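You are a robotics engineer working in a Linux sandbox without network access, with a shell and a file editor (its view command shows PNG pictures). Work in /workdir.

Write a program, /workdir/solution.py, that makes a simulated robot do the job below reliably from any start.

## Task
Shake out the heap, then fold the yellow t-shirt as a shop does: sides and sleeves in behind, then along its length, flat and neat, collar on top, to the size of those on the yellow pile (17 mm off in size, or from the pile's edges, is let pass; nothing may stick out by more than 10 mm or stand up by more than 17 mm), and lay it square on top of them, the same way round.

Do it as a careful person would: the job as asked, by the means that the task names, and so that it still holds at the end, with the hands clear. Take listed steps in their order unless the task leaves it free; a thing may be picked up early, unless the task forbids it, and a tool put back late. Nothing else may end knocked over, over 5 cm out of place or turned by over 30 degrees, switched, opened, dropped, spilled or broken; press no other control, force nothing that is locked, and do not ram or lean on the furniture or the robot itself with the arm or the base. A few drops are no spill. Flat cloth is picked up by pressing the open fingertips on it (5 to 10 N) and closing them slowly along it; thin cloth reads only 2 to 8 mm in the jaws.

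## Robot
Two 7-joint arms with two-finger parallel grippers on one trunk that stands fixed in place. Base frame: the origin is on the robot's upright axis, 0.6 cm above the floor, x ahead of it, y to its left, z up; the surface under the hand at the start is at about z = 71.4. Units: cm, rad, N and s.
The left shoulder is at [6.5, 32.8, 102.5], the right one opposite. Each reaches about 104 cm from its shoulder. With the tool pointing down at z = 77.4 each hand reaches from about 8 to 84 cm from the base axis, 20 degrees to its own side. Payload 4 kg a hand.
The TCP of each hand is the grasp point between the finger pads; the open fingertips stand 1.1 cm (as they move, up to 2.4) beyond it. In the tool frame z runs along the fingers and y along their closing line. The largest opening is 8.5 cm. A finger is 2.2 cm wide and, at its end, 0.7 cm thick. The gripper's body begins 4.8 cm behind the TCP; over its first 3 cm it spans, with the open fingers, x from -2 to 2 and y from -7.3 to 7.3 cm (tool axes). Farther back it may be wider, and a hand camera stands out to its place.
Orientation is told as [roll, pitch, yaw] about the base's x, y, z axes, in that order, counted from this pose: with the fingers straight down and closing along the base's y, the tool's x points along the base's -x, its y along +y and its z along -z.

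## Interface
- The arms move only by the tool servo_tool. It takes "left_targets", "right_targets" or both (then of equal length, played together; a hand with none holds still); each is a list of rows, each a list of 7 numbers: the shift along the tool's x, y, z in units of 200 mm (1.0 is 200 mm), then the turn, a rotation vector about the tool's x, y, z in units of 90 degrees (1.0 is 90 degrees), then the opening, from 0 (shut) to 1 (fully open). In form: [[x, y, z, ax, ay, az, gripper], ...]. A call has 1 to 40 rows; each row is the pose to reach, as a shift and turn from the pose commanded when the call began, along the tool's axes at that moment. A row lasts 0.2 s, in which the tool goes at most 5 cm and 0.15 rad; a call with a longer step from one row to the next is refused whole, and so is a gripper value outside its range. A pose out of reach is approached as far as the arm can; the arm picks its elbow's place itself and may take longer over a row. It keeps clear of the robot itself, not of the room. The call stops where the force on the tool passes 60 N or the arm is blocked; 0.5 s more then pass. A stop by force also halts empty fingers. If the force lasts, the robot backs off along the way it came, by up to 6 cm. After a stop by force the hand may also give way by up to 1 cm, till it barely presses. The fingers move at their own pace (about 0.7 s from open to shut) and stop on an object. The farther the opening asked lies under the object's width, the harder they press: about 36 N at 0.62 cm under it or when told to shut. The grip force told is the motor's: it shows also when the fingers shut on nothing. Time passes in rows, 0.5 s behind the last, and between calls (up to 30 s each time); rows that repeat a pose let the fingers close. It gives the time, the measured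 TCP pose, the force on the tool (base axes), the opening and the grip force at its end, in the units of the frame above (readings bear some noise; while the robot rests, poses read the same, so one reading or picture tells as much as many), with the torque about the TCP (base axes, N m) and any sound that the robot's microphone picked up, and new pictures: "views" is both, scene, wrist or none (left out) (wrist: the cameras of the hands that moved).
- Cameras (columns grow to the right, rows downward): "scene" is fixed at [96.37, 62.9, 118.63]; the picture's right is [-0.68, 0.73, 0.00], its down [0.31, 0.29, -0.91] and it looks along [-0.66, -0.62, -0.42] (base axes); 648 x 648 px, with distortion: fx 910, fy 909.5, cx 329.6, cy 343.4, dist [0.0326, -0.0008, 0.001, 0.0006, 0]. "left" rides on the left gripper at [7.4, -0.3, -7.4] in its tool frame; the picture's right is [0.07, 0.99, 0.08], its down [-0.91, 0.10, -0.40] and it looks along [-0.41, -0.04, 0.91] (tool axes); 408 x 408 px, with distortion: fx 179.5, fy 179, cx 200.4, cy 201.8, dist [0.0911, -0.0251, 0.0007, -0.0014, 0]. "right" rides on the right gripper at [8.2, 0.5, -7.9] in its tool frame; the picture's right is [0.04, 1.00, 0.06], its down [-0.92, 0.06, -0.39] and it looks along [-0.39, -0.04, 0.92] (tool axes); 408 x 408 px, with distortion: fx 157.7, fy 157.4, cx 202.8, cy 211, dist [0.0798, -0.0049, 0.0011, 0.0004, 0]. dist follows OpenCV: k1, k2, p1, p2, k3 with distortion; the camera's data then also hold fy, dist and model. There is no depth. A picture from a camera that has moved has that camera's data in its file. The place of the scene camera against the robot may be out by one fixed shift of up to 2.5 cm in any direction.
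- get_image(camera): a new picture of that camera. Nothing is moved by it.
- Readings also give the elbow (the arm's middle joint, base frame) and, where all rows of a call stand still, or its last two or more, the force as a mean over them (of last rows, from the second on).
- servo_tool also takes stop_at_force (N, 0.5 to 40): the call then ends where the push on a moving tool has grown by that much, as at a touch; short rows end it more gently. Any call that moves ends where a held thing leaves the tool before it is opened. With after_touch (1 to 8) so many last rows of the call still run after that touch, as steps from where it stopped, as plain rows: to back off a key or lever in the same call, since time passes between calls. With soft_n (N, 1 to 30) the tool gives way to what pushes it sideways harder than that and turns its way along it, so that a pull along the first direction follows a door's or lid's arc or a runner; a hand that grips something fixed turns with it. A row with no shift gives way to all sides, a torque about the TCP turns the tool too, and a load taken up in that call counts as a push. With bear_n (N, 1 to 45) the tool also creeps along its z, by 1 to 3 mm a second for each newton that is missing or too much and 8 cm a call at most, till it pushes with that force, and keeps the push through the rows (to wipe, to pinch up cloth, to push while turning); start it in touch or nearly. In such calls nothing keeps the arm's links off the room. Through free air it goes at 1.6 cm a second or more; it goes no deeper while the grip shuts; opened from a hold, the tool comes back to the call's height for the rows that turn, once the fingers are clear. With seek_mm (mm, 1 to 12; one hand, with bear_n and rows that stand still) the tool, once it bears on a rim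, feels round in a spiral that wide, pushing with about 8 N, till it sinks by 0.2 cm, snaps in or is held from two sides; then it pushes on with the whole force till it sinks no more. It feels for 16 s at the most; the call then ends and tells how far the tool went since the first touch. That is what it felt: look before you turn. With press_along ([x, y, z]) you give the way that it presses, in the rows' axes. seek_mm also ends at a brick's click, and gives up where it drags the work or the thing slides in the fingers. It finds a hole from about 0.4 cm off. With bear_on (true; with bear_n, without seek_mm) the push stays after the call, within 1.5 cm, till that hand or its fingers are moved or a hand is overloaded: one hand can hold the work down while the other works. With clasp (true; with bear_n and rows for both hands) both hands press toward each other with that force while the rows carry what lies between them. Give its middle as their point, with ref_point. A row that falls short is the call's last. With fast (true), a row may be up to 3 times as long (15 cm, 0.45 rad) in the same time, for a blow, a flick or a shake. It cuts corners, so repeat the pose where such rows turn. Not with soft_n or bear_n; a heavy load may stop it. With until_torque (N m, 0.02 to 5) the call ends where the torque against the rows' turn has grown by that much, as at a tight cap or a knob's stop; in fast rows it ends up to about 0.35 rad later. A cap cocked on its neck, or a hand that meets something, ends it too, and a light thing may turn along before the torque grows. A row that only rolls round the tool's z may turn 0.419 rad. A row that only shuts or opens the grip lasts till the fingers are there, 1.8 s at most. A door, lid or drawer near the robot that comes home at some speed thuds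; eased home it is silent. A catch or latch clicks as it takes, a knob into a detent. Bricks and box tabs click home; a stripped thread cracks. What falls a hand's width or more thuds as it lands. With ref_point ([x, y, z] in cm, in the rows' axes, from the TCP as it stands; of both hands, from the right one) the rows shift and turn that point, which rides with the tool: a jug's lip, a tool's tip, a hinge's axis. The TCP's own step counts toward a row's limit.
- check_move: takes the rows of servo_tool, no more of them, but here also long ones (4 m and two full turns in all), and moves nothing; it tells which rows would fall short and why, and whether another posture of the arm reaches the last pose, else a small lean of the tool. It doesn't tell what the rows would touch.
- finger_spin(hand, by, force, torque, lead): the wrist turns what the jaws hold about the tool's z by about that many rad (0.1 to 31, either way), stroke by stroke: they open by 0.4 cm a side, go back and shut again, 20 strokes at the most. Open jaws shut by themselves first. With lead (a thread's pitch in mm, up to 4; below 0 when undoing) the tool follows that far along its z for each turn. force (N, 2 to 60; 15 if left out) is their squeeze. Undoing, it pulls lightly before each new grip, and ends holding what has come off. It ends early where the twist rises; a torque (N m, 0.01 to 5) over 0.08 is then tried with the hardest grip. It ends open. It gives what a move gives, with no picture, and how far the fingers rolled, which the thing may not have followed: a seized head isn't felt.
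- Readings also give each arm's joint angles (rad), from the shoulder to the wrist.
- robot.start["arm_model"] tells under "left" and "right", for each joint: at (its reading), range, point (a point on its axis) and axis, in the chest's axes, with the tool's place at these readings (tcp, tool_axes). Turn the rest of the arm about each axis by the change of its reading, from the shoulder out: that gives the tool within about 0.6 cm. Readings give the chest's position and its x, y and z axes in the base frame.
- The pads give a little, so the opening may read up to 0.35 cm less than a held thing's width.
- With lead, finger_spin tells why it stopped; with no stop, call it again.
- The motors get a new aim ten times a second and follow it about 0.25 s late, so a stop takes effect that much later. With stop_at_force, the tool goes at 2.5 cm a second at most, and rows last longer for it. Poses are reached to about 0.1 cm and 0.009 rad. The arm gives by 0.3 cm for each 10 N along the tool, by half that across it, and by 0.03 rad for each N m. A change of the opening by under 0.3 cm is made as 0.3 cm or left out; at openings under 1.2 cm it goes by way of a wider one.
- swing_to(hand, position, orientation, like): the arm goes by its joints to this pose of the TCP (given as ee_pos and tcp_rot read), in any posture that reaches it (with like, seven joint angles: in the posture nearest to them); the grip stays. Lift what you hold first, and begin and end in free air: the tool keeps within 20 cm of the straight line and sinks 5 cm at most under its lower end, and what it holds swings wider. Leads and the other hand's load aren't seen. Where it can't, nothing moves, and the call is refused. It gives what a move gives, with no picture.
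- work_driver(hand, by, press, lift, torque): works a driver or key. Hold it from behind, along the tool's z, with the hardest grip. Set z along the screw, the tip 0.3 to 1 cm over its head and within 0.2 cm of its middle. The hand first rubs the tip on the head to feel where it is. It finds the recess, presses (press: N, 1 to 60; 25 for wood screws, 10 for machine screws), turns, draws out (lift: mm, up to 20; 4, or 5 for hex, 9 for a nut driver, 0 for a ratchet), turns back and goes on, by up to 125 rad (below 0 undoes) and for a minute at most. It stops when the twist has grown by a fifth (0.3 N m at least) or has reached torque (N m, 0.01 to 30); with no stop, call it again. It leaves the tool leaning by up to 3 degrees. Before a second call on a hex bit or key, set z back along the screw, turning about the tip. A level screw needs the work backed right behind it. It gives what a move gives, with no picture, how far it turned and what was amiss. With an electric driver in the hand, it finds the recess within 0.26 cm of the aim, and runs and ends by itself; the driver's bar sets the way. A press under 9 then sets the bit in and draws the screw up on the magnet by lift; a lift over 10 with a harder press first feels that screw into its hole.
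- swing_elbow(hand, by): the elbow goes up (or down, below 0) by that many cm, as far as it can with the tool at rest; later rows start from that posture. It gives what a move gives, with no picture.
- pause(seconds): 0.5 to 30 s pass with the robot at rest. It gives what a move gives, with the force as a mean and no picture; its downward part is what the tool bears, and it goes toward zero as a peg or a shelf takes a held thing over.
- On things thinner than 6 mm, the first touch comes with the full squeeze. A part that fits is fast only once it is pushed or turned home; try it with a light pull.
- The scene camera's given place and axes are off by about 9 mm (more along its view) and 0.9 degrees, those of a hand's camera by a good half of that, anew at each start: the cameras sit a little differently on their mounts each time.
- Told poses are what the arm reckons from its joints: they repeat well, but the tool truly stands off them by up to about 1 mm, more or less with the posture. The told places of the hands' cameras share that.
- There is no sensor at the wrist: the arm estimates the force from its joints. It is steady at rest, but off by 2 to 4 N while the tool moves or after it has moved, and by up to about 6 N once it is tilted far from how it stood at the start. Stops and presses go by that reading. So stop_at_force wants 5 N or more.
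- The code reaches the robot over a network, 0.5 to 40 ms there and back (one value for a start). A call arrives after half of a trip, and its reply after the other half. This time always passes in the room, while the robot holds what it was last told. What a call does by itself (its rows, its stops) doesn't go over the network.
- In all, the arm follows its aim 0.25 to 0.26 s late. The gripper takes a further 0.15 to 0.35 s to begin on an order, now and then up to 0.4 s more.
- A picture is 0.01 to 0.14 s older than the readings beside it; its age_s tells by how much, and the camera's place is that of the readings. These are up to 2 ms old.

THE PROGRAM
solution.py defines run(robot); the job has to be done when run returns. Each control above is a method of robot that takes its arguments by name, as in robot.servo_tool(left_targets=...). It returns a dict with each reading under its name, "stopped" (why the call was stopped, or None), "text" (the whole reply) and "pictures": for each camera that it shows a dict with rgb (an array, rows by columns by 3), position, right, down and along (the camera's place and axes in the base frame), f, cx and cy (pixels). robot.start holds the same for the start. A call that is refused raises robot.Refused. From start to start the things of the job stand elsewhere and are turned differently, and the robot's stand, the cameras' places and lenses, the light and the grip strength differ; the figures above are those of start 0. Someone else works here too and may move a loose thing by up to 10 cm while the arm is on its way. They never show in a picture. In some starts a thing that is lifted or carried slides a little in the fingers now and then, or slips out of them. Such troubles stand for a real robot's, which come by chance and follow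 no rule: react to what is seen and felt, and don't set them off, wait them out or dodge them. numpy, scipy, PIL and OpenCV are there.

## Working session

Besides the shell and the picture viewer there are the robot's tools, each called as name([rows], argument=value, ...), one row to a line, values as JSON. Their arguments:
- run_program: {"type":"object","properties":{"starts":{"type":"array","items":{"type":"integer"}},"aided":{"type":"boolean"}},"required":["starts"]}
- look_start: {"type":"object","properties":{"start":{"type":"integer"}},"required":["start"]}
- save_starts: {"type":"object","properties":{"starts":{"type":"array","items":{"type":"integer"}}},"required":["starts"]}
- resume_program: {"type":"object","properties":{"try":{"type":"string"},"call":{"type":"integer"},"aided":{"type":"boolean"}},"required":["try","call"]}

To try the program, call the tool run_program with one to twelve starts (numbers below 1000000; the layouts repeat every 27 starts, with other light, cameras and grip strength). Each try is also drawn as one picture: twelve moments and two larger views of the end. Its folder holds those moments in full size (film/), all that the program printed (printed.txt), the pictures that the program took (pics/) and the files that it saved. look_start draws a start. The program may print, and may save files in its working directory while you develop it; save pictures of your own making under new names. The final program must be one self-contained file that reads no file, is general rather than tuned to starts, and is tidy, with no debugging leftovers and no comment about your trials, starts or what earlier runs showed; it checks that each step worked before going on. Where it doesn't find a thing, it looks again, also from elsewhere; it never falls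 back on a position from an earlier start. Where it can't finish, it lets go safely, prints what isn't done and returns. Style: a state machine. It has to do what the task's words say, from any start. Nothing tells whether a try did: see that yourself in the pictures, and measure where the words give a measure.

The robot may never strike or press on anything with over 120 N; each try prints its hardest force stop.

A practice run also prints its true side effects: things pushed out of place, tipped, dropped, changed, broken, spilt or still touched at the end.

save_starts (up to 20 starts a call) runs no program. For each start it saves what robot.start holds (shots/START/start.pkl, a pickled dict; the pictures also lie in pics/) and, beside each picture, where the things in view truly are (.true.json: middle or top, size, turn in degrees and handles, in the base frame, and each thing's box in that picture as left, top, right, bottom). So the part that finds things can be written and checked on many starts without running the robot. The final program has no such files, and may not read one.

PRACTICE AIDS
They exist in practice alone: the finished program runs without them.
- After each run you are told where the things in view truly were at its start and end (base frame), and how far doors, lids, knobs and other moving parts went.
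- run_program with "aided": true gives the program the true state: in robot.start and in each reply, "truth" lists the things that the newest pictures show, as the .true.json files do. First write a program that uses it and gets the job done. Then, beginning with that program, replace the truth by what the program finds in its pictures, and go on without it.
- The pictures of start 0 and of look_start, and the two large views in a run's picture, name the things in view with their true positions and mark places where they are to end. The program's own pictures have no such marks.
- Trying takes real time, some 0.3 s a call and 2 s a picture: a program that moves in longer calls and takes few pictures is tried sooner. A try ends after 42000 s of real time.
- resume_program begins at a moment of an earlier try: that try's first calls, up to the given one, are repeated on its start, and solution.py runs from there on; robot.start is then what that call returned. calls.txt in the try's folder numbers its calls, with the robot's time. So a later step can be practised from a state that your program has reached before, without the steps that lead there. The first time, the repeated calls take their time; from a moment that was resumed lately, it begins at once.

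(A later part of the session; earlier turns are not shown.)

```bash
cd /workdir && cat src/b_vision.py src/c_shirt.py
```

```text
# ---------------------------------------------------------------- seeing

INNER_SLOPE = 0.6        # of a hand camera's last ray, against the tool's axis, that passes the fingers


class Eye:
    """What has been learnt about one hand's camera."""

    def __init__(self):
        self.mount = np.zeros(6)            # shift and turn from the told place, in its own axes
        self.table_tint = np.zeros(2)       # log(red / green), log(green / blue)
        self.cloth_tint = 0.85              # log(green / blue) of the cloth over the table's
        self.outer_slope = 0.4              # of its last ray on the side away from the fingers


class View:
    """A picture of a hand's camera, with the camera's place."""

    def __init__(self, picture, eye, tool_axes):
        self.rgb = np.asarray(picture["rgb"])
        self.eye = eye
        self.tool_axes = tool_axes
        self.told = (np.array(picture["position"], float),
                     np.array([picture["right"], picture["down"], picture["along"]], float).T)
        self.matrix = np.array([[picture["f"], 0, picture["cx"]],
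                                [0, picture.get("fy", picture["f"]), picture["cy"]], [0, 0, 1]], float)
        self.dist = np.array(picture.get("dist", np.zeros(5)), float)
        self.logs = np.log(cv2.GaussianBlur(self.rgb.astype(np.float32), (0, 0), 0.7) + 4)
        self.remount(eye.mount)

    def remount(self, mount):
        position, axes = self.told
        self.position = position + axes @ mount[:3]
        self.axes = axes @ cv2.Rodrigues(mount[3:])[0]

    def pixels(self, points):
        """Where points of the base frame show; far outside the picture if they don't."""
        local = (points - self.position.astype(points.dtype)) @ self.axes.astype(points.dtype)
        depth = np.maximum(local[..., 2], 0.1)
        x, y = local[..., 0] / depth, local[..., 1] / depth
        k1, k2, p1, p2, k3 = self.dist.tolist()
        r2 = np.minimum(x * x + y * y, 4.0)
        gain = 1 + r2 * (k1 + r2 * (k2 + r2 * k3))
        (fx, _, cx), (_, fy, cy) = self.matrix[:2].tolist()
        u = fx * (x * gain + 2 * p1 * x * y + p2 * (r2 + 2 * x * x)) + cx
        v = fy * (y * gain + 2 * p2 * x * y + p1 * (r2 + 2 * y * y)) + cy
        return np.stack([np.where(r2 < 3.0, u, -1000), v], -1)

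    def clear(self):
        """The part of the picture that the hand itself doesn't hide."""
        ray = self.tool_axes @ [-INNER_SLOPE, 0, 1]
        mask = np.zeros(self.rgb.shape[:2], np.float32)
        mask[2:int(self.pixels(self.position + ray)[1]), 2:-2] = 1
        return mask

    def outer_slope(self):
        slopes = np.arange(0.1, 0.8, 0.01)
        rows = self.pixels(self.position + np.c_[slopes, 0 * slopes, 0 * slopes + 1] @ self.tool_axes.T)[:, 1]
        return slopes[np.argmin(np.abs(rows - 12))]

    def tints(self):
        """How much redder and how much yellower than the table each pixel is."""
        red, green, blue = np.moveaxis(self.logs, -1, 0)
        redder, yellower = self.eye.table_tint.tolist()
        return red - green - redder, green - blue - yellower

    def yellowness(self):
        """About 1 on the cloth and 0 on the table."""
        redder, yellower = self.tints()
        share = (1 - np.exp(-yellower)) / float(1 - np.exp(-self.eye.cloth_tint))
        return np.where((redder < 0.7 * yellower) & (redder > -0.12), share, np.minimum(share, 0)).astype(np.float32)

    def redness(self):
        redder, yellower = self.tints()
        return ((redder > 0.5 * self.eye.cloth_tint) & (redder > 0.8 * yellower)).astype(np.float32)

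    def bareness(self):
        """1 where the picture is smooth and has the table's colour."""
        redder, yellower = (cv2.GaussianBlur(t, (0, 0), 1.5) for t in self.tints())
        rough = ndimage.gaussian_gradient_magnitude(self.logs[..., 2], 1.2)
        return ((np.abs(redder) < 0.07) & (np.abs(yellower) < 0.15) & (rough < 0.035)).astype(np.float32)


class Grid:
    """A map of a level rectangle seen from above; its rows run against the way `up`."""

    def __init__(self, centre, size, cell, up=0.0):
        self.cell = cell
        self.shape = (int(size[0] / cell), int(size[1] / cell))
        self.steps = -cell * np.array([across(heading(up)), heading(up)])
        self.corner = np.asarray(centre[:2]) - np.array(self.shape[::-1]) / 2 @ self.steps
        rows, cols = np.indices(self.shape)
        self.points = self.to_xy(np.stack([cols, rows], -1)).astype(np.float32)

    def to_xy(self, cells):
        return self.corner + np.asarray(cells, float) @ self.steps

    def to_cells(self, xy):
        return (np.asarray(xy) - self.corner) @ self.steps.T / self.cell ** 2

    def draw(self, view, z, *images):
        """Images of the view, laid on the level z."""
        uv = view.pixels(np.dstack([self.points, np.full(self.shape, z, np.float32)])).astype(np.float32)
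        return [cv2.remap(image, uv, None, cv2.INTER_LINEAR) for image in images]

    def read(self, image, xy):
        cells = self.to_cells(xy)
        return ndimage.map_coordinates(image, [np.atleast_1d(cells[..., 1]), np.atleast_1d(cells[..., 0])],
                                       order=1, mode="nearest")

    def fill(self, polygon):
        corners = np.round(16 * self.to_cells(polygon)).astype(np.int32)
        return cv2.fillPoly(np.zeros(self.shape, np.uint8), [corners], 1, shift=4) > 0

    def depth(self, mask):
        """How far inside the mask each cell lies; below 0 outside."""
        inside = cv2.distanceTransform(mask.astype(np.uint8), cv2.DIST_L2, 5)
        outside = cv2.distanceTransform((~mask).astype(np.uint8), cv2.DIST_L2, 5)
        return self.cell * np.clip(np.where(mask, inside - 0.5, 0.5 - outside), -1e4, 1e4)

    def grown(self, mask, by):
        return self.depth(mask) > -by

    def area(self, mask):
        return np.count_nonzero(mask) * self.cell ** 2

    def patches(self, mask, least):
        """The connected parts of the mask with at least that area, largest first."""
        _, labels, stats, _ = cv2.connectedComponentsWithStats(mask.astype(np.uint8), connectivity=4)
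        areas = stats[1:, cv2.CC_STAT_AREA] * self.cell ** 2
        return [labels == k + 1 for k in np.argsort(-areas) if areas[k] >= least]

    def middle(self, mask):
        return self.points[mask].mean(0, dtype=float)

    def outline(self, mask):
        contours = cv2.findContours(mask.astype(np.uint8), cv2.RETR_EXTERNAL, cv2.CHAIN_APPROX_NONE)[0]
        return self.to_xy(max(contours, key=len)[:, 0])

    def hull(self, mask):
        return self.to_xy(cv2.convexHull(cv2.findNonZero(mask.astype(np.uint8)))[:, 0])


class Frame:
    """A place and a bearing on the table; its coordinates are (ahead, to the left)."""

    def __init__(self, origin, angle):
        self.origin, self.angle = np.array(origin[:2], float), float(angle)
        self.ahead = heading(angle)
        self.left = across(self.ahead)

    def out(self, local):
        return self.origin + np.asarray(local, float) @ np.array([self.ahead, self.left])

    def into(self, xy):
        return (np.asarray(xy, float) - self.origin) @ np.array([self.ahead, self.left]).T

    @staticmethod
    def matching(local, xy):
        """The frame that brings the local points nearest to the seen ones."""
        a, b = local - local.mean(0), xy - xy.mean(0)
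        angle = np.arctan2((a[:, 0] * b[:, 1] - a[:, 1] * b[:, 0]).sum(), (a * b).sum())
        return Frame(xy.mean(0) - Frame((0, 0), angle).out(local.mean(0)), angle)


# The print's white spots (small hub, window, large hub) from a folded shirt's middle, collar ahead.
PRINT_SPOTS = np.array([[-6.1, -3.6], [-0.5, 2.35], [-5.0, 3.0]])


def find_prints(view, centre, span, z):
    """The white spots of each whole print that lies flat on the level z."""
    grid = Grid(centre, (span, span), max(0.15, span / 600))
    yellow, red, blue = grid.draw(view, z, view.yellowness(), view.redness(), view.rgb[..., 2].astype(np.float32))
    found = []
    for cloth in grid.patches(yellow > 0.5, 150):
        inner = grid.fill(grid.outline(cloth)) & ~cloth
        if grid.area(inner) < 25 or grid.area(inner & (red > 0.5)) < 3:
            continue
        white = inner & (blue > 0.4 * np.median(blue[cloth]) + 0.6 * np.percentile(blue[inner], 95))
        spots = np.array([grid.middle(s) for s in grid.patches(white, 0.3)[:3]])
        if len(spots) < 3:
            continue
        spots = spots[np.argsort(np.linalg.norm(np.roll(spots, 1, 0) - np.roll(spots, 2, 0), axis=1))]
        if np.abs(Frame.matching(PRINT_SPOTS, spots).out(PRINT_SPOTS) - spots).max() < 0.8:
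            found.append(spots)
    return found


def learn_colours(view, pile, z):
    """Takes the tints of table and cloth for the view's camera from the pile and its surroundings."""
    grid = Grid(pile.origin, (44, 44), 0.4)
    logs, clear = grid.draw(view, z, view.logs, view.clear())
    depth = grid.depth(grid.fill(pile.out(rectangle(21, 18))))
    tints = -np.diff(logs, axis=2)
    ring, top = (clear > 0.99) & (depth < -4) & (depth > -8), (clear > 0.99) & (depth > 1) & (depth < 3)
    if grid.area(ring) > 100 and grid.area(top) > 30:
        view.eye.table_tint = np.median(tints[ring], 0)
        view.eye.cloth_tint = float(np.median(tints[top][:, 1]) - view.eye.table_tint[1])


Sighting = namedtuple("Sighting", "view spots pixels")


def calibrate(sightings, z, felt_z=None):
    """Fits the cameras' mounts and the spots' place to the sightings; gives the spots and their height."""
    eyes = list(dict.fromkeys(s.view.eye for s in sightings))
    spread = np.tile([0.4, 0.4, 0.8, 0.008, 0.008, 0.008], len(eyes))

    def misfit(x):
        points = np.c_[x[:6].reshape(3, 2), [x[6]] * 3]
        errors = [x[7:] / spread, [(x[6] - z) / 2 if felt_z is None else (x[6] - felt_z) / 0.1]]
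        for view, _, pixels in sightings:
            view.remount(x[7:].reshape(-1, 6)[eyes.index(view.eye)])
            errors.append((view.pixels(points) - pixels).ravel() / 0.3)
        return np.concatenate(errors)

    guess = np.r_[np.median([s.spots for s in sightings], 0).ravel(), z, 0 * spread]
    fit = optimize.least_squares(misfit, guess, loss="soft_l1", max_nfev=80)
    if np.abs(fit.fun).max() > 8:
        return None
    for eye, mount in zip(eyes, fit.x[7:].reshape(-1, 6)):
        eye.mount = mount
    return fit.x[:6].reshape(3, 2), float(fit.x[6])


class Table:
    """The table's top round the shirt: where it is bare, and its near edge."""

    def __init__(self, views, heap, z):
        self.grid = grid = Grid(heap, (130, 130), 0.5)
        near = np.linalg.norm(grid.points - heap, axis=2)
        bare, cloth = np.zeros(grid.shape, bool), np.zeros(grid.shape, bool)
        for view in views:
            smooth, yellow = grid.draw(view, z, view.bareness() * view.clear(), view.yellowness())
            for patch in grid.patches(grid.grown(smooth > 0.5, -0.7), 500):
                if near[patch].min() < 20:
                    bare |= grid.grown(patch, 1.2)
            for patch in grid.patches(yellow > 0.6, 80):
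                if near[patch].min() < 5:
                    cloth |= grid.fill(grid.hull(patch))
        if grid.area(bare) < 1000:
            raise Trouble("the table round the shirt wasn't seen")
        hull = grid.hull(bare)
        self.top = grid.depth(grid.fill(hull))
        free = (bare | grid.grown(cloth, 3.5)) & (self.top > 0)
        self.free = ~np.any(grid.patches(~free, 8), 0)
        self.room = grid.depth(self.free)
        self.edge = self.near_edge(grid.outline(self.top > 0), grid.depth(bare), heap)
        self.clear = grid.depth(self.free | (self.edge.into(grid.points)[..., 0] < 2.5))

    def off_things(self, xy):
        """How far these places lie from the other things."""
        return self.grid.read(self.clear, xy)

    def near_edge(self, rim, bare_depth, heap):
        """A frame on the edge that faces the robot, pointing across the table."""
        rim = rim[self.grid.read(bare_depth, rim) > -0.8]
        best = (0, None)
        for angle in angle_of(heap) + np.radians(np.arange(-60, 60, 1.0)):
            offsets = rim @ heading(angle)
            on = offsets < offsets.min() + 1.5
            best = max(best, (on.sum(), on), key=lambda b: b[0])
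        points = rim[best[1]]
        ahead = np.linalg.svd(points - points.mean(0), full_matrices=False)[2][1]
        ahead *= np.sign(ahead @ (heap - points.mean(0)))
        return Frame(heap - ((heap - points.mean(0)) @ ahead) * ahead, angle_of(ahead))


def find_heap(views, pile, z):
    """The middle of the largest yellow patch that lies on bare table and isn't the pile, or None."""
    grid = Grid((60, 0), (110, 190), 0.5)
    best = (0, None)
    for view in views:
        yellow, bare = grid.draw(view, z + 3, view.yellowness() * view.clear(), view.bareness())
        yellow[grid.fill(pile.out(rectangle(27, 23)))] = 0
        for patch in grid.patches(yellow > 0.7, 80):
            ring = grid.grown(patch, 6) & ~grid.grown(patch, 3)
            if bare[ring].mean() > 0.35:
                best = max(best, (grid.area(patch), grid.middle(patch)), key=lambda b: b[0])
    return best[1]


def find_cloth(view, centre, z, hidden):
    """The largest yellow silhouette on the level z, without the box whose corners are given; or None."""
    grid = Grid(centre, (84, 84), 0.2)
    yellow, red = grid.draw(view, z, view.yellowness(), view.redness())
    if hidden is not None:
        rays = hidden - view.position
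        shadow = view.position[:2] + rays[:, :2] * (z - view.position[2]) / rays[:, 2:]
        yellow[grid.fill(cv2.convexHull(shadow.astype(np.float32))[:, 0])] = 0
    patches = grid.patches(yellow > 0.55, 30)
    if not patches:
        return None
    mask = grid.fill(grid.outline(patches[0]))
    inked = np.zeros_like(mask)
    for hole in grid.patches(grid.grown(grid.grown(mask, 6), -6) & ~patches[0], 0.5):
        if grid.area(hole & (red > 0.5)) > max(0.3, 0.08 * grid.area(hole)):
            inked |= hole
    return Blot(grid, mask | inked, inked)


# ---------------------------------------------------------------- the shirt's shape

# Its frame has the origin at the hem's middle and the collar ahead.
HEM, ARMPIT, CUFF, SLEEVE, SHOULDER, COLLAR, NECK = HALF_SHIRT = np.array(
    [[0, 15.85], [25.8, 15.85], [25.0, 20.2], [32.6, 24.5], [40.0, 13.4], [43.5, 5.2], [42.4, 2.0]])
MIRROR = np.array([1, -1])
SHIRT = np.r_[HALF_SHIRT, HALF_SHIRT[::-1] * MIRROR]


def dotted(polygon, spacing):
    """Evenly spaced points round a closed polygon."""
    ring = np.r_[polygon, polygon[:1]]
    way = np.r_[0, np.cumsum(np.linalg.norm(np.diff(ring, axis=0), axis=1))]
    marks = np.linspace(0, way[-1], int(way[-1] / spacing), endpoint=False)
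    return np.c_[np.interp(marks, way, ring[:, 0]), np.interp(marks, way, ring[:, 1])]


RIM = dotted(SHIRT, 0.7)
LOWER_RIM = RIM[RIM[:, 0] < 19]
BODY_RIM = RIM[(np.abs(RIM[:, 1]) < 16) & (RIM[:, 0] > 4)]
PRINT_MIDDLE = np.array([29.0, 0.0])
CUFF_BAND = np.array([CUFF, SLEEVE, SLEEVE + (1.5, -2.5), CUFF + (1.5, -2.0)])
SLEEVE_AXIS = np.array([[33.0, 13.0], [29.3, 23.3]])
CREASE = np.array([[0.0, 8.6], [40.0, 9.3]])        # narrower below, so that the hem stays hidden


class Blot:
    """The cloth's silhouette on the table."""

    def __init__(self, grid, mask, inked):
        self.grid, self.mask, self.inked = grid, mask, inked & mask
        self.depth = grid.depth(mask)
        self.outline = grid.outline(mask)
        self.middle, self.area = grid.middle(mask), grid.area(mask)

    def inside(self, xy):
        return self.grid.read(self.depth, xy).astype(float)

    def fit(self, rim, guess):
        """The frame near the guess that lays the most of these rim points on the outline."""
        x = np.r_[guess.origin, guess.angle]
        for scale in (1.5, 0.3):
            x = optimize.least_squares(lambda x: self.inside(Frame(x, x[2]).out(rim)), x, loss="cauchy",
                                       f_scale=scale, jac=lambda x: self.slopes(rim, x), max_nfev=30).x
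        return Frame(x, x[2])

    def slopes(self, rim, x):
        xy = Frame(x, x[2]).out(rim)
        gx, gy = ((self.inside(xy + d) - self.inside(xy - d)) / 0.8 for d in 0.4 * np.eye(2))
        return np.c_[gx, gy, gy * (xy[:, 0] - x[0]) - gx * (xy[:, 1] - x[1])]

    def agreement(self, rim, frame, within=1.0):
        return float(np.mean(np.abs(self.inside(frame.out(rim))) < within))

    def cover(self, polygon):
        return float(self.mask[self.grid.fill(polygon)].mean())

    def flank(self, frame, line):
        """The ends of a line that runs along the frame, moved sideways onto the outline."""
        x, y = frame.into(self.outline).T
        on = (x > line[0, 0] + 3) & (x < line[1, 0] - 3) & (y * line[0, 1] > 0)
        return np.c_[line[:, 0], np.polyval(np.polyfit(x[on], y[on], 1), line[:, 0])]

    def inward(self, xy):
        """The way from a point of the outline into the cloth."""
        near = self.mask & (np.linalg.norm(self.grid.points - xy.astype(np.float32), axis=2) < 3.5)
        return unit(self.grid.middle(near) - xy)

    def tips(self, widest):
        """Corners of the outline with at most that angle, sharpest first."""
        disc = cv2.getStructuringElement(cv2.MORPH_ELLIPSE, (int(7 / self.grid.cell) | 1,) * 2).astype(np.float32)
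        cover = cv2.filter2D(self.mask.astype(np.float32), -1, disc / disc.sum())
        angles = 2 * np.pi * self.grid.read(cover, self.outline)
        found = []
        for xy in self.outline[np.argsort(angles)][:np.count_nonzero(angles < widest)]:
            if all(np.linalg.norm(xy - tip) > 5 for tip in found):
                found.append(xy)
        return found

    def farthest(self, way, near, within):
        """The point of the outline near a place that lies farthest along a way."""
        off = np.linalg.norm(self.outline - near, axis=1)
        points = self.outline[off <= max(within, off.min())]
        return points[np.argmax(points @ way)]

    def as_flat(self):
        """The frame of the flat shirt that fits best."""
        frames = [self.fit(RIM, Frame(self.middle - 22 * heading(a), a)) for a in np.radians(np.arange(0, 360, 30))]
        return max(frames, key=lambda f: self.agreement(RIM, f))

    def hem(self):
        """(agreement, frame) of the best place for the shirt's lower part."""
        frames = [self.as_flat()] if self.area > 1250 else []
        for a, b in permutations(self.tips(2.4), 2):
            frame = Frame((a + b) / 2, angle_of(a - b) - np.pi / 2)
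            if 26 < np.linalg.norm(a - b) < 36 and abs(self.inside(frame.origin)[0]) < 2.5 \
                    and self.inside(frame.out((6, 0)))[0] > 3:
                frames.append(self.fit(LOWER_RIM, frame))
        return max([(0.0, None)] + [(self.agreement(LOWER_RIM, f, 1.3), f) for f in frames], key=lambda f: f[0])

    def corner(self, frame, local):
        """(tip, way inward) of the square corner near a place of the frame, whose middle line runs through the cloth."""
        outward = unit(np.sign(local - frame.into(self.middle) * [1, 0]) @ np.array([frame.ahead, frame.left]))
        near = frame.out(local)
        points = self.outline[np.argsort(np.linalg.norm(self.outline - near, axis=1))[:int(7 / self.grid.cell)]]
        reach = points @ outward
        tip = points[reach > reach.max() - 0.5].mean(0)
        return tip + (reach.max() - tip @ outward) * outward, -outward

    def box(self, angle):
        """(frame on the middle, length, width) of a nearly rectangular silhouette that lies about that way."""
        for _ in range(3):
            frame = Frame(self.middle, angle)
            x, y = frame.into(self.outline).T
            flank = (x > x.min() + 0.15 * np.ptp(x)) & (x < x.max() - 0.15 * np.ptp(x))
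            left, right = (np.polyfit(x[flank & side], y[flank & side], 1) for side in (y > 0, y < 0))
            slope, offset = (left + right) / 2
            angle += np.arctan(slope)
        return Frame(frame.out(((x.min() + x.max()) / 2, offset)), angle), np.ptp(x), left[1] - right[1]
```

```bash
cd /workdir && cat src/m_bench.py exp/dev.py exp/lib.py exp/f2.py exp/f1.py mk.sh rs.sh tools/ed.py tools/lg.sh
```

```text
# ---------------------------------------------------------------- working at the table

PILE_HEIGHT = 3.6        # of the top shirt's print over the table, until both are measured
SAFE = 16.0              # the height at which empty hands pass over everything on the table
SIDE = {"left": 1.0, "right": -1.0}


class Bench(Motion):
    """The robot at its table, and what it has found there."""

    def __init__(self, robot):
        super().__init__(robot)
        self.eye = {h: Eye() for h in HANDS}
        self.z = 71.8
        self.pile_z = self.z + PILE_HEIGHT
        self.pile = self.table = None
        self.centre = None
        self.sightings = []

    def picture(self, hand):
        view = View(self.robot.get_image(camera=hand)["pictures"][hand], self.eye[hand], self.axes(hand))
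        view.eye.outer_slope = view.outer_slope()
        return view

    def parked(self, hand, busy):
        """Where a hand waits while the other works at the given place."""
        arm = self.arm[hand]
        bearing = SIDE[hand] * np.clip(SIDE[hand] * arm.bearing(busy) + 0.95, -0.2, 1.15)
        return pose(arm.shoulder[:2] + 42 * heading(bearing), self.z + 32, bearing, gap=self.at[hand][GAP])

    def travel(self, goals, least=SAFE):
        """Takes empty hands to their goals or over them, as high as the arms leave each other room for."""
        def lifted(poses, lowest):
            for height in np.linspace(SAFE, lowest, 4):
                high = {h: self.raised(h, p, max(p[Z], self.z + height)) for h, p in poses.items()}
                if self.clearance(high) > 2:
                    break
            return high

        low = lifted({h: self.at[h] for h in goals if self.at[h][Z] < self.z + SAFE - 1}, 7.0)
        over = lifted(goals, least)
        stations = ([low] if low else []) + self.in_turn({**self.at, **low}, over)
        if not self.go(*stations, step=9):
            for h, p in over.items():
                if np.abs(self.at[h] - p)[:GAP].max() > 0.5:
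                    self.swing(h, p)

    def in_turn(self, start, goals):
        """Stations to the goals: both hands at once, or one after the other where that leaves more room."""
        def room(stations):
            least, now = 6.0, start
            for station in stations:
                goal = {**now, **station}
                for t in (0.25, 0.5, 0.75, 1.0):
                    least = min(least, self.clearance({h: now[h] + t * (goal[h] - now[h]) for h in HANDS}))
                now = goal
            return least

        singly = [{h: p} for h, p in goals.items()]
        return max([[goals], singly, singly[::-1]], key=room)

    def raised(self, hand, p, z):
        q = changed(p, z - p[Z])
        leant = self.arm[hand].leaning(q)
        return q if leant is None else leant

    def watch(self, hand, xy, z, distance, turn=0.0, aside=(0.0, 0.0), park=True):
        """A picture of a place from above, or None where the hand can't get there."""
        p = self.arm[hand].watching(np.r_[xy, z], distance, turn, aside)
        if p is None or p[Z] < self.z + 13:
            return None
        goals = {hand: p, other(hand): self.parked(other(hand), xy)} if park else {hand: p}
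        if self.clearance(goals) < 3:
            return None
        self.travel(goals)
        self.rest()
        return self.picture(hand)

    def overlook(self, hand, xy, span, turn=0.0, park=True):
        """A picture that takes in so much of the table round a place, or None."""
        outer = self.eye[hand].outer_slope
        return self.watch(hand, xy, self.z, span / (outer + INNER_SLOPE), turn, ((outer - INNER_SLOPE) / 2, 0), park)

    def nearer_hand(self, xy):
        return min(HANDS, key=lambda h: np.linalg.norm(self.arm[h].shoulder[:2] - xy))

    def look_round(self):
        """Finds the pile and the heap roughly."""
        for h in sorted(HANDS, key=lambda h: -SIDE[h] * self.at[h][Y]):
            self.swing(h, pose((42, 36 * SIDE[h]), self.z + 36, 0.0, gap=FULL_OPENING))
        views = []
        for hand, xy in (("left", (60, 20)), ("right", (60, -20)), ("right", (60, 10)), ("left", (60, -10)),
                         ("right", (48, -52)), ("left", (48, 52))):
            views.append(self.watch(hand, np.array(xy, float), self.z, 52))
            if views[-1] is None:
                views.pop()
                continue
            for spots in find_prints(views[-1], xy, 100, self.pile_z):
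                self.pile = self.pile or Frame.matching(PRINT_SPOTS, spots)
            if self.pile and len(views) > 1:
                for view in views:
                    learn_colours(view, self.pile, self.pile_z)
                self.centre = find_heap(views, self.pile, self.z)
                if self.centre is not None:
                    return
        raise Trouble("the heap and the pile weren't both found")

    def calibrate_cameras(self):
        """Looks at the pile's print from all sides, which fixes the cameras' mounts and the pile's place."""
        sightings = []
        for farther in (0, 5, -3):
            for hand in HANDS:
                for distance, turn, aside in ((30, 0, (0, 0)), (34, 1.2, (0, 0.3)), (42, 2.4, (0.1, -0.2)),
                                              (34, -1.2, (0, -0.3)), (29, -2.4, (0, 0))):
                    view = self.watch(hand, self.pile.origin, self.pile_z, distance + farther, turn, aside)
                    for spots in find_prints(view, self.pile.origin, 60, self.pile_z) if view else []:
                        self.pile = Frame.matching(PRINT_SPOTS, spots)
                        learn_colours(view, self.pile, self.pile_z)
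                        sightings = [s for s in sightings if np.abs(s.spots - spots).max() < 4]
                        sightings.append(Sighting(view, spots, view.pixels(np.c_[spots, [self.pile_z] * 3])))
            fit = calibrate(sightings, self.pile_z) if len(sightings) >= 6 else None
            if fit:
                self.pile, self.pile_z = Frame.matching(PRINT_SPOTS, fit[0]), fit[1]
                self.z, self.sightings = self.pile_z - PILE_HEIGHT, sightings
                return
            sightings = sightings[-3:]
        raise Trouble("the pile couldn't be measured")

    def map_table(self):
        views = [self.overlook(h, self.centre + 5 * unit(self.centre), 58) for h in HANDS[::-1]]
        views = [v for v in views if v]
        heap = find_heap(views, self.pile, self.z)
        if heap is None:
            raise Trouble("the heap wasn't found again")
        self.table = table = Table(views, heap, self.z)
        grid = table.grid
        reach = np.max([np.linalg.norm(grid.points - self.arm[h].shoulder[:2], axis=2) for h in HANDS], 0)
        merit = np.minimum(table.room, 23) - 0.1 * reach
        self.centre = grid.points.reshape(-1, 2)[np.argmax(merit)].astype(float)
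        return heap

    def touch_table(self, heap):
        """Feels the table's height beside the heap."""
        grid = self.table.grid
        room = np.minimum(self.table.room, np.linalg.norm(grid.points - heap, axis=2) - 13)
        merit = np.minimum(room, 9) - 0.05 * np.linalg.norm(grid.points - 0.7 * self.centre, axis=2)
        xy = grid.points.reshape(-1, 2)[np.argmax(merit)].astype(float)
        hand = self.nearer_hand(xy)
        p = self.raised(hand, pose(xy, 0, self.arm[hand].bearing(xy), gap=1.5), self.z + 1.0)
        self.travel({hand: p, other(hand): self.parked(other(hand), xy)})
        self.go({hand: changed(p, 2)}, {hand: p, "step": 0.7})
        self.play({hand: [p] * 10}, bear_n=9)
        felt = fingertips(self.measured(hand))[:, 2].min()
        self.go({hand: changed(p, 6)})
        if abs(felt - self.z) < 1.0:
            self.z = felt
            fit = calibrate(self.sightings, self.pile_z, felt + PILE_HEIGHT)
            if fit:
                self.pile, self.pile_z = Frame.matching(PRINT_SPOTS, fit[0]), fit[1]

import time as _time, pickle as _pickle
np.set_printoptions(precision=2, suppress=True, linewidth=160)
import builtins as _b, traceback as _tb
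_LOG=None
def print(*a,**k):
    global _LOG
    if _LOG is None: _LOG=open('log.txt','w')
    k['file']=_LOG; k['flush']=True; _b.print(*a,**k)
class Spy:
    """development wrapper: logs calls and keeps pictures"""
    def __init__(s, robot):
        s._r=robot; s.start=robot.start; s.Refused=robot.Refused; s.n=0; s.t0=_time.time(); s.last=robot.start; s.truth=None
        if 'left_ee_pos' not in s.start:
            o=s.pause(seconds=.5); s.start={**s.start,**o}
        s._truth(s.start)
    def _truth(s,o):
        for t in o.get('truth') or []:
            if t['name']=='yellow t-shirt': s.truth=t; return t
    def __getattr__(s,name):
        f=getattr(s._r,name)
        def call(**kw):
            try: o=f(**kw)
            except s.Refused as e:
                print(f'   #{s.n}+ {name} REFUSED {e}',flush=True); raise
            s.n+=1
            extra={k:v for k,v in kw.items() if not k.endswith('targets') and k not in('like','orientation','position')}
            n=[k[0]+str(len(v)) for k,v in kw.items() if k.endswith('targets')]
            line=f"   #{s.n} {name} {' '.join(n)} {extra or ''} t={o.get('time','')} real={_time.time()-s.t0:.0f}"
            if 'left_ee_pos' in o:
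                s.last=o
                for h in HANDS:
                    if h+'_targets' in kw or kw.get('hand')==h or name=='pause':
                        line+=f" | {h[0]} {o[h+'_ee_pos']} F{o[h+'_contact_force']} o={o[h+'_opening']}"
            odd=[l for l in o['text'].split('\n') if not l.startswith(('time','left_','right_','chest','taken')) and 'joints allow' not in l]
            print(line,*[l[:230] for l in odd],flush=True)
            if o.get('pictures'):
                t=s._truth(o)
                if t: print('      truth',t['own_corners'],'neck',t['neck'],'open',t['lies_open'],'top',t['top_z'],{k:v for k,v in t.items() if k not in('name','centre','corners','top_z','own_corners','lies_open','neck','box')} or '')
                _pickle.dump({'pictures':o['pictures'],'truth':o.get('truth'),'state':{k:v for k,v in s.last.items() if k not in('pictures','truth')}},open(f'c{s.n:03d}.pkl','wb'))
            return o
        return call
def run(robot):
    try: main(robot)
    except Exception as e:
        print(_tb.format_exc()); _b.print('EXC',repr(e)[:150])
        if type(robot).__name__=='Mock': raise

import os as _os
def start_number():
    d=_os.getcwd(); return int(d.rsplit('start',1)[1]) if 'start' in d else int(_os.environ['START'])
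def restore(b,run):
    S=_pickle.load(open(f'/workdir/runs/{run}/survey.pkl','rb'))
    for h in HANDS: vars(b.eye[h]).update(S['eye'][h])
    b.z,b.pile_z,b.centre=S['z'],S['pile_z'],S['centre']; b.pile=Frame(S['pile']['origin'],S['pile']['angle'])
    t=b.table=object.__new__(Table); t.grid=Grid(S['heap'],(130,130),.5); t.top,t.room=S['top'],S['room']; t.free=t.room>0; t.edge=Frame(S['edge']['origin'],S['edge']['angle'])

V=dict(rise=.8,looks=7,rolled=4.5,bite=2.5,bite1=3.0,strict=.6,land=.8,taut=0,shake=1,wipe=2.0,bite2=2.3,in2=3.2,land2=1.9,bite4=3.4,y4=6.3,thick=.8,wipe4=3,open4=2.5,out4=.2,more4=0,land4=1.8,stop=0,rake=(.7,.5),curl=.8,spare=99,short=2.2,diag=.3,slack=.3,slant=.9,wrung=.4)
def stereo(b,xy=None):
    if is_mock(b): return
    xy=b.pile.origin if xy is None else xy; h=b.nearer_hand(xy); o=b.eye[h].outer_slope
    for a in(.22,-.22): b.watch(h,xy,b.pile_z+2,30/(o+.6),0,((o-.6)/2,a))
def is_mock(b): return type(b.robot._r).__name__=='Mock'
def snap(b):
    if not is_mock(b): b.robot.get_image(camera='scene')
def profile(B,F,xs):
    o=F.into(B.outline); return [(x,round(float(o[abs(o[:,0]-x)<1,1].min()),1),round(float(o[abs(o[:,0]-x)<1,1].max()),1)) for x in xs if (abs(o[:,0]-x)<1).any()]
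def save_survey(b,heap):
    E=b.table.edge
    print('centre',b.centre,E.into(b.centre),'z',b.z,'pile',b.pile.origin,np.degrees(b.pile.angle),b.pile_z,'place',E.into(b.place.origin),np.degrees(wrap(b.place.angle-np.pi-E.angle)))
    _pickle.dump(dict(z=b.z,pile_z=b.pile_z,pile=vars(b.pile),centre=b.centre,eye={h:vars(e) for h,e in b.eye.items()},edge=vars(E),heap=heap,top=b.table.top,room=b.table.room),open('survey.pkl','wb'))
def mark(b,state):
    print('STATE',state.__name__,b.robot.n)
    if state.__name__=='fold_first_side' and V['stop']==0: V['stop']=1
    _pickle.dump(dict(state=state.__name__,shirt=b.shirt and (b.shirt.origin,b.shirt.angle),laid=b.laid,shaken=b.shaken,face_up=b.face_up),open(f's{b.robot.n:03d}.pkl','wb'))
    if is_mock(b): b.robot._r.state(b,state.__name__)
def resumed(robot,run,call,sv=None):
    b=Folding(Spy(robot)); restore(b,sv or run); t=b.table
    t.clear=t.grid.depth(t.free|(t.edge.into(t.grid.points)[...,0]<2.5)); b.place=b.choose_place()
    _os.system(f'cp /workdir/runs/{sv or run}/survey.pkl .')
    S=_pickle.load(open(f'/workdir/runs/{run}/s{call:03d}.pkl','rb')) if call else dict(state='sort_out',shirt=None,laid=[],sides=[],shaken=True)
    b.shirt=S['shirt'] and Frame(*S['shirt']); b.laid,b.shaken=S['laid'],S['shaken']; S['state']=S['state'].replace('fold_side','smooth_sleeves'); b.face_up=S.get('face_up',True)
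    if S['state'] not in('sort_out','stack','check','draw_from_edge'): b.look(None if S['state'] not in('fold_second_side','fold_length') else b.shirt.out((21,0)),height=.9 if S['state']=='fold_length' else .4)
    return b,getattr(b,S['state'])
def main(robot):
    print(" ",V); Folding(Spy(robot)).work()
def main(robot):
    V.update({0:dict(both=0),1:dict(both=0,still=1),2:dict(),3:dict(still=1,end=-1),4:dict(twist=0,end=-1),8:dict(),9:dict(both=0,twist=0),12:dict(bite=1.7,end=-1),14:dict(wipe=0.1,wipe4=.1,open=3.5),20:dict(shake=0,bite=1.7),21:dict(shake=0,end=-1),26:dict()}.get(start_number()%27,{}))
    print(" ",V); Folding(Spy(robot)).work()
#!/bin/bash
cd /workdir; cat src/[a-y]_*.py exp/dev.py exp/lib.py exp/$1.py > solution.py; python3 tools/lint.py solution.py; date
#!/bin/bash
# rs.sh RUN CALL 'variants'
cat > /workdir/exp/r.py <<F
def main(robot):
    V.update(dict($3)); print(" ",V); b,state=resumed(robot,'$1',$2); b.work(state)
F
/workdir/mk.sh r
def sub(f,a,b):
    s=open(f).read(); assert s.count(a)==1,(f,a,s.count(a)); open(f,'w').write(s.replace(a,b))
def between(f,a,b,new):
    s=open(f).read(); i=s.index(a); j=s.index(b,i) if b else len(s); open(f,'w').write(s[:i]+new+s[j:])
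A,B,C,M,N,S=['/workdir/src/'+n+'.py' for n in 'a_motion b_vision c_shirt m_bench n_hands s_states'.split()]
grep -v -E "^   #|^      truth|^  \{" /workdir/runs/$1*/log.txt -h | sed -E 's/array//g; s/([0-9]\.[0-9]{2})[0-9]+/\1/g; s/ +/ /g' | cut -c1-${2:-260}; grep -h -E "^   #.*(reach|stopp|block|REFUS|short|slid|left the)" /workdir/runs/$1*/log.txt | cut -c1-400
```

```bash
cd /workdir && ls runs | tr '\n' ' '; echo; cat runs/016*/log.txt | cut -c1-260 | tail -50; cat tools/pinches.py tools/both.py tools/big.py tools/story.py
```

```text
003_start0 004_start0 004_start22 004_start9 005_start0 005_start11 005_start12 005_start18 005_start2 005_start20 005_start21 005_start23 005_start3 005_start4 005_start5 005_start8 006_start0 006_start12 006_start22 006_start3 006_start5 006_start8 007_start0 007_start12 007_start3 007_start5 007_start8 007_start9 008_start8 009_start9 010_start8 011_start8 012_start1 012_start11 012_start14 012_start15 012_start16 012_start18 012_start2 012_start20 012_start21 012_start23 012_start26 012_start4 013_start0 013_start1 013_start12 013_start14 013_start2 013_start20 013_start21 013_start26 013_start3 013_start4 013_start8 013_start9 014_start2 015_start2 016_start2 mock_start10 mock_start13 mock_start17 mock_start19 mock_start22 mock_start24 mock_start25 mock_start6 mock_start7 
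  {'rise': 0.8, 'looks': 7, 'rolled': 4.5, 'bite': 2.5, 'bite1': 3.0, 'strict': 0.6, 'land': 0.8, 'taut': 0, 'shake': 1, 'wipe': 2.0, 'bite2': 2.3, 'in2': 3.2, 'land2': 1.9, 'bite4': 3.4, 'y4': 6.3, 'thick': 0.8, 'wipe4': 3, 'open4': 2.5, 'out4': 0.2, 'more4':
   #1 servo_tool l1 r1 {'fast': True} t=236.3 real=1 | l [51.06, 34.55, 126.99] F[0.0, -0.7, -1.0] o=8.53 | r [48.0, -34.14, 107.26] F[-0.2, 0.5, 0.7] o=2.56
   #2 pause  {'seconds': 0.5} t=237.3 real=2 | l [51.06, 34.55, 127.01] F[0.1, -0.7, -1.1] o=8.53 | r [48.0, -34.14, 107.26] F[-0.2, 0.6, 0.8] o=2.56
   #3 get_image  {'camera': 'left'} t= real=2
      truth [[73.9, 53.6, 73.5], [81.0, 24.7, 73.8], [51.0, 6.3, 73.5], [39.3, 51.9, 74.1]] neck [37.8, 26.7, 73.0] open 0.96 top 74.9 
   #4 get_image  {'camera': 'scene'} t= real=3
      truth [[73.9, 53.6, 73.5], [81.0, 24.7, 73.8], [51.0, 6.3, 73.5], [39.3, 51.9, 74.1]] neck [37.8, 26.7, 73.0] open 0.96 top 74.9 
STATE smooth_sleeves 4
CUFFS [0.78 0.91]
STATE fold_first_side 4
PLAN 0.61 20 ('left', array([80.33, 23.31, 72.97,  0.54,  0.11,  0.11]), array([ 0.3 ,  0.05, -0.  ]), array([ 0.05,  0.15, -0.03])) ('right', array([52.22,  6.84, 72.74,  0.1 , -0.  ,  0.03]), array([0.3 , 0.15, 0.29]), array([0.49, 0.25, 0.57]))
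   #5 servo_tool l6 r6 {'fast': True} t=240.3 real=6 | l [79.77, 23.01, 91.33] F[0.3, 2.1, -0.4] o=3.76 | r [52.19, 6.8, 91.22] F[-1.8, 1.2, 0.2] o=4.28
   #6 servo_tool l6 r6  t=242.0 real=9 | l [80.03, 22.95, 76.28] F[-0.6, -0.6, 0.7] o=3.76 | r [52.16, 6.76, 75.92] F[-0.2, 0.6, 0.0] o=4.28
   #7 servo_tool l5 r5 {'bear_n': 8} t=243.5 real=18 | l [80.16, 23.04, 75.38] F[-1.2, -0.1, 4.8] o=3.76 | r [52.22, 6.91, 75.1] F[-3.1, -1.0, 8.6] o=4.32
   #8 servo_tool l5 r5  t=247.0 real=50 | l [79.46, 24.34, 75.57] F[-0.1, 1.2, 6.7] o=0.24 | r [52.19, 8.63, 75.41] F[-1.2, -0.6, 12.0] o=0.24
   #9 get_image  {'camera': 'scene'} t= real=51
      truth [[74.2, 53.4, 73.5], [80.6, 25.1, 74.8], [51.1, 8.5, 73.9], [39.6, 51.8, 74.1]] neck [38.0, 26.7, 73.0] open 0.95 top 74.9 
   #10 servo_tool l7 r7  t=249.7 real=74 | l [77.98, 28.95, 79.22] F[-1.4, 0.5, -0.2] o=0.24 | r [48.34, 19.2, 85.06] F[-1.8, 2.4, -0.5] o=0.24
   #11 get_image  {'camera': 'scene'} t= real=75
      truth [[74.2, 53.4, 73.5], [79.2, 29.3, 78.3], [47.6, 19.3, 83.4], [39.6, 51.8, 74.1]] neck [38.0, 26.7, 73.0] open 0.82 top 84.1 
   #12 servo_tool l6 r6  t=252.2 real=98 | l [76.46, 33.06, 76.17] F[-1.0, 0.3, 0.4] o=0.24 | r [44.65, 29.45, 76.42] F[-3.8, 4.0, -0.8] o=0.24
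   #13 get_image  {'camera': 'scene'} t= real=100
      truth [[74.2, 53.4, 73.5], [77.8, 33.1, 75.4], [44.2, 29.8, 74.7], [39.6, 51.8, 74.1]] neck [37.9, 26.7, 73.0] open 0.76 top 76.0 
   #14 servo_tool l1 r1  t=253.5 real=109 | l [76.46, 33.06, 76.17] F[-0.9, 0.2, 0.1] o=2.52 | r [44.64, 29.47, 76.46] F[-3.1, 2.6, -0.4] o=2.52
   #15 servo_tool l4 r4  t=255.0 real=116 | l [77.36, 34.86, 80.19] F[-0.2, 0.5, 0.4] o=2.52 | r [43.68, 31.31, 80.48] F[-2.6, 3.2, -2.1] o=2.56
   #16 get_image  {'camera': 'scene'} t= real=117
      truth [[74.2, 53.4, 73.5], [78.3, 35.2, 73.6], [44.1, 32.4, 74.3], [39.6, 51.8, 74.1]] neck [37.9, 26.7, 73.0] open 0.76 top 75.1 
   #17 servo_tool l10 r10 {'fast': True} t=258.2 real=119 | l [51.9, 33.53, 126.27] F[-1.2, 0.4, -0.3] o=8.53 | r [48.14, -34.86, 106.8] F[-0.2, -0.6, 1.2] o=2.56
   #18 pause  {'seconds': 0.5} t=259.2 real=120 | l [51.89, 33.49, 126.27] F[-0.9, 0.6, -0.4] o=8.53 | r [48.13, -34.87, 106.8] F[-0.2, -0.6, 1.2] o=2.56
   #19 get_image  {'camera': 'left'} t= real=120
      truth [[74.2, 53.4, 73.5], [78.3, 35.2, 73.6], [44.1, 32.4, 74.3], [39.6, 51.8, 74.1]] neck [37.9, 26.7, 73.0] open 0.76 top 75.1 
   #20 get_image  {'camera': 'scene'} t= real=121
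      truth [[74.2, 53.4, 73.5], [78.3, 35.2, 73.6], [44.1, 32.4, 74.3], [39.6, 51.8, 74.1]] neck [37.9, 26.7, 73.0] open 0.76 top 75.1 
SIDE slide 0 moved [-0.17  0.06] -0.4168863996935148 0.8761904761904762 [(2, -15.9, 9.6), (10, -15.9, 9.8), (20, -15.9, 9.7), (30, -23.5, 9.8), (38, -17.1, 10.2)]
STATE fold_second_side 20
PLAN 1.93 20 ('left', array([73.03, 53.03, 73.08, -0.25,  0.23, -0.1 ]), array([0.25, 0.  , 0.  ]), array([0.74, 0.16, 0.19])) ('right', array([39.64, 51.41, 73.49,  1.14,  0.32,  0.62]), array([0.25, 0.55, 0.52]), array([-0.65,  0.43,  0.19]))
   #21 servo_tool l11 r11 {'fast': True} t=262.8 real=124 | l [72.45, 53.34, 81.66] F[0.4, 0.9, -0.5] o=3.72 | r [38.81, 50.03, 81.14] F[-3.2, 1.3, -0.1] o=4.24
   #22 servo_tool l4 r4  t=264.9 real=131 | l [72.28, 53.39, 75.81] F[0.6, -0.5, -1.3] o=3.72 | r [38.69, 49.67, 75.36] F[-3.5, 3.2, 1.8] o=4.24
   #23 servo_tool l5 r5 {'bear_n': 8} t=266.4 real=143 | l [72.55, 53.31, 75.43] F[-2.8, 0.8, 7.9] o=3.76 | r [38.95, 50.14, 75.31] F[-5.6, 0.0, 6.0] o=4.28
   #24 servo_tool l5 r5  t=273.1 real=184 | l [72.39, 51.96, 75.65] F[-2.1, 3.7, 9.9] o=0.16 | r [40.51, 49.59, 75.52] F[-4.1, 3.5, 7.1] o=0.2
   #25 get_image  {'camera': 'scene'} t= real=185
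      truth [[74.0, 53.5, 73.5], [78.3, 35.2, 73.6], [44.3, 32.9, 74.3], [41.6, 51.7, 74.5]] neck [38.2, 27.4, 73.0] open 0.75 top 75.1 
   #26 servo_tool l12 r12  t=276.7 real=212 | l [73.81, 46.1, 79.6] F[1.0, -0.8, -0.3] o=0.0 | r [43.39, 37.73, 85.7] F[-4.1, 4.1, -0.6] o=0.2
fold_second_side: the cloth slipped out of a hand
STATE recover 26
exec(open('/workdir/tools/tops.py').read())
import re
want=sys.argv[2:] 
for f in sorted(glob.glob(f'/workdir/runs/{sys.argv[1]}*/log.txt'),key=lambda f:int(f.split('start')[1].split('/')[0])):
    run=f.split('/')[-2]; S=survey(run); C={}; st=None
    for l in open(f):
        if l.startswith('STATE'): st=l.split()[1]
        m=re.match(r'   #(\d+) ',l)
        if m: C[int(m[1])]=(st,'bear_n' in l,{h:(np.array(eval(p)),np.array(eval(F)),float(o)) for h,p,F,o in re.findall(r'\| (\w) (\[.*?\]) F(\[.*?\]) o=([-\d.]+)',l)})
    for n,(st,bear,R) in C.items():
        p=f'/workdir/runs/{run}/c{n+2:03d}.pkl'
        if bear and os.path.exists(p) and (not want or st in want):
            s=pickle.load(open(p,'rb'))['state']; out=[]
            for h in R:
                H='left' if h=='l' else 'right'; ax=Rotation.from_euler('xyz',s[H+'_tcp_rot']).as_matrix()*[-1,1,-1]; g=R[h][2]
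                db=5.69-np.sqrt(5.715**2-(g/2-.55)**2); T=R[h][0]+np.c_[rectangle(2.2,g+1.4),[TIP-db]*4]@ax.T; zz=T[:,2]-S['z']
                try: out.append('%s lean %.2f dF %4.1f z %5.2f %5.2f o %.2f>%s'%(h,np.arccos(-ax[2,2]),-(R[h][1]-C[n-1][2][h][1])@ax[:,2],*sorted([min(zz[0],zz[3]),min(zz[1],zz[2])]),C[n+1][2][h][2],next(('%.2f'%C[k][2][h][2] for k in range(n+3,n+5) if k in C and h in C[k][2]),'-')))
                except KeyError: pass
            print('%2s %3d %-12s'%(run.split('start')[1],n,st),' | '.join(out))
exec(open('/workdir/tools/tops.py').read())
def tiles(run,lo,hi,scene=True,size=(56,64),cell=.2,kmin=.6):
    S=survey(run); ims={}
    for v in views(run,S,lo):
        if v.n>hi: break
        onpile=np.linalg.norm(v.position[:2]-S['P'].origin)<14 or v.position[2]-S['z']<40 and np.linalg.norm((v.position+v.tool_axes[:,2]*(S['pile_z']-v.position[2])/v.tool_axes[2,2])[:2]-S['P'].origin)<6
        G,im=top(v,S,size=np.array(size)/(1.7 if onpile else 1),cell=cell/(1.7 if onpile else 1),centre=S['P'].origin if onpile else S['centre']+0*S['E'].ahead,dz=4.5 if onpile else .5); marks(G,im,v); ims[v.n]=label(im,f'{run[9:]}#{v.n} {v.truth and v.truth["lies_open"]} {v.truth and round(v.truth["top_z"]-S["z"],1)}')
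    for d in load(run) if scene else []:
        if 'scene' in d['pictures'] and lo<=d['n']<=hi:
            v=View(d['pictures']['scene'],Eye(),None); st=d['state']; P=[np.array(st[h+'_ee_pos']) for h in HANDS if st[h+'_ee_pos'][2]<S['z']+16 or st[h+'_opening']<1.5]
            t=next((t for t in d['truth'] or [] if t['name']=='yellow t-shirt'),None)
            P=np.array(P+(t['corners'] if t else [np.r_[S['centre'],S['z']]])); uv=np.clip(v.pixels(P),0,648); c=(uv.min(0)+uv.max(0))/2; W,H=int(size[1]/cell),int(size[0]/cell)
            k=min(max((np.ptp(uv[:,0])+70)/W,(np.ptp(uv[:,1])+70)/H,kmin),648/W); c=np.clip(c,[k*W/2,k*H/2],[648-k*W/2,648-k*H/2])
            im=cv2.warpAffine(v.rgb,np.array([[k,0,c[0]-k*W/2],[0,k,c[1]-k*H/2]]),(W,H),flags=cv2.WARP_INVERSE_MAP|cv2.INTER_LINEAR)
            ims[d['n']]=label(np.clip(im*min(1.7,125/im.mean()),0,255).astype('u1'),d['n'])
    return [ims[k] for k in sorted(ims)]
if __name__=='__main__':
    T=[]
    for a in sys.argv[2:]:
        st,r=a.split(':'); T+=tiles(f'{sys.argv[1]}_start{st}',*map(int,r.rstrip('w').split('-')),not r.endswith('w'))
    sheet(T,min(len(T),5))
exec(open('/workdir/tools/both.py').read().split("if __name__")[0])
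# big.py RUN n n n ... ; RUN like 014_start2 ; may be repeated
T=[]; size=(36,40)
for a in sys.argv[1:]:
    if 'start' in a: run=a; S=survey(run); continue
    n=int(a); d=pickle.load(open(f'/workdir/runs/{run}/c{n:03d}.pkl','rb'))
    if 'scene' in d['pictures']: T+=tiles(run,n,n,True,size,.1,.4)
    else:
        v=next(views(run,S,n)); c=v.truth['centre']; k=1.35 if v.truth['lies_open']>.42 else .85
        G,im=top(v,S,np.array(size)*k+.01,.1*k,c,c[2]-S['z']+.5); marks(G,im,v); T.append(label(im,f'{run}#{n} top {v.truth["top_z"]-S["z"]:.1f} mean {c[2]-S["z"]:.1f}'))
sheet(T,min(4,len(T)))
import sys,glob,re
for f in sorted(glob.glob(f'/workdir/runs/{sys.argv[1]}*/log.txt'),key=lambda f:int(f.split('start')[1].split('/')[0])):
    out=[]
    for l in open(f):
        l=l.rstrip()
        if l.startswith(('   #','      truth','  {','centre','PLAN','SIDEWAYS')): continue
        l=re.sub(r'-?\d+\.\d{3,}',lambda m:'%.1f'%float(m.group()),l); l=re.sub(r'\s+',' ',l).replace('STATE ','>').replace('SEEN area','').replace('sort_out','')
        out.append(l.strip())
    print(f.split('/')[-2][4:],' '.join(out[1:])); print()
```

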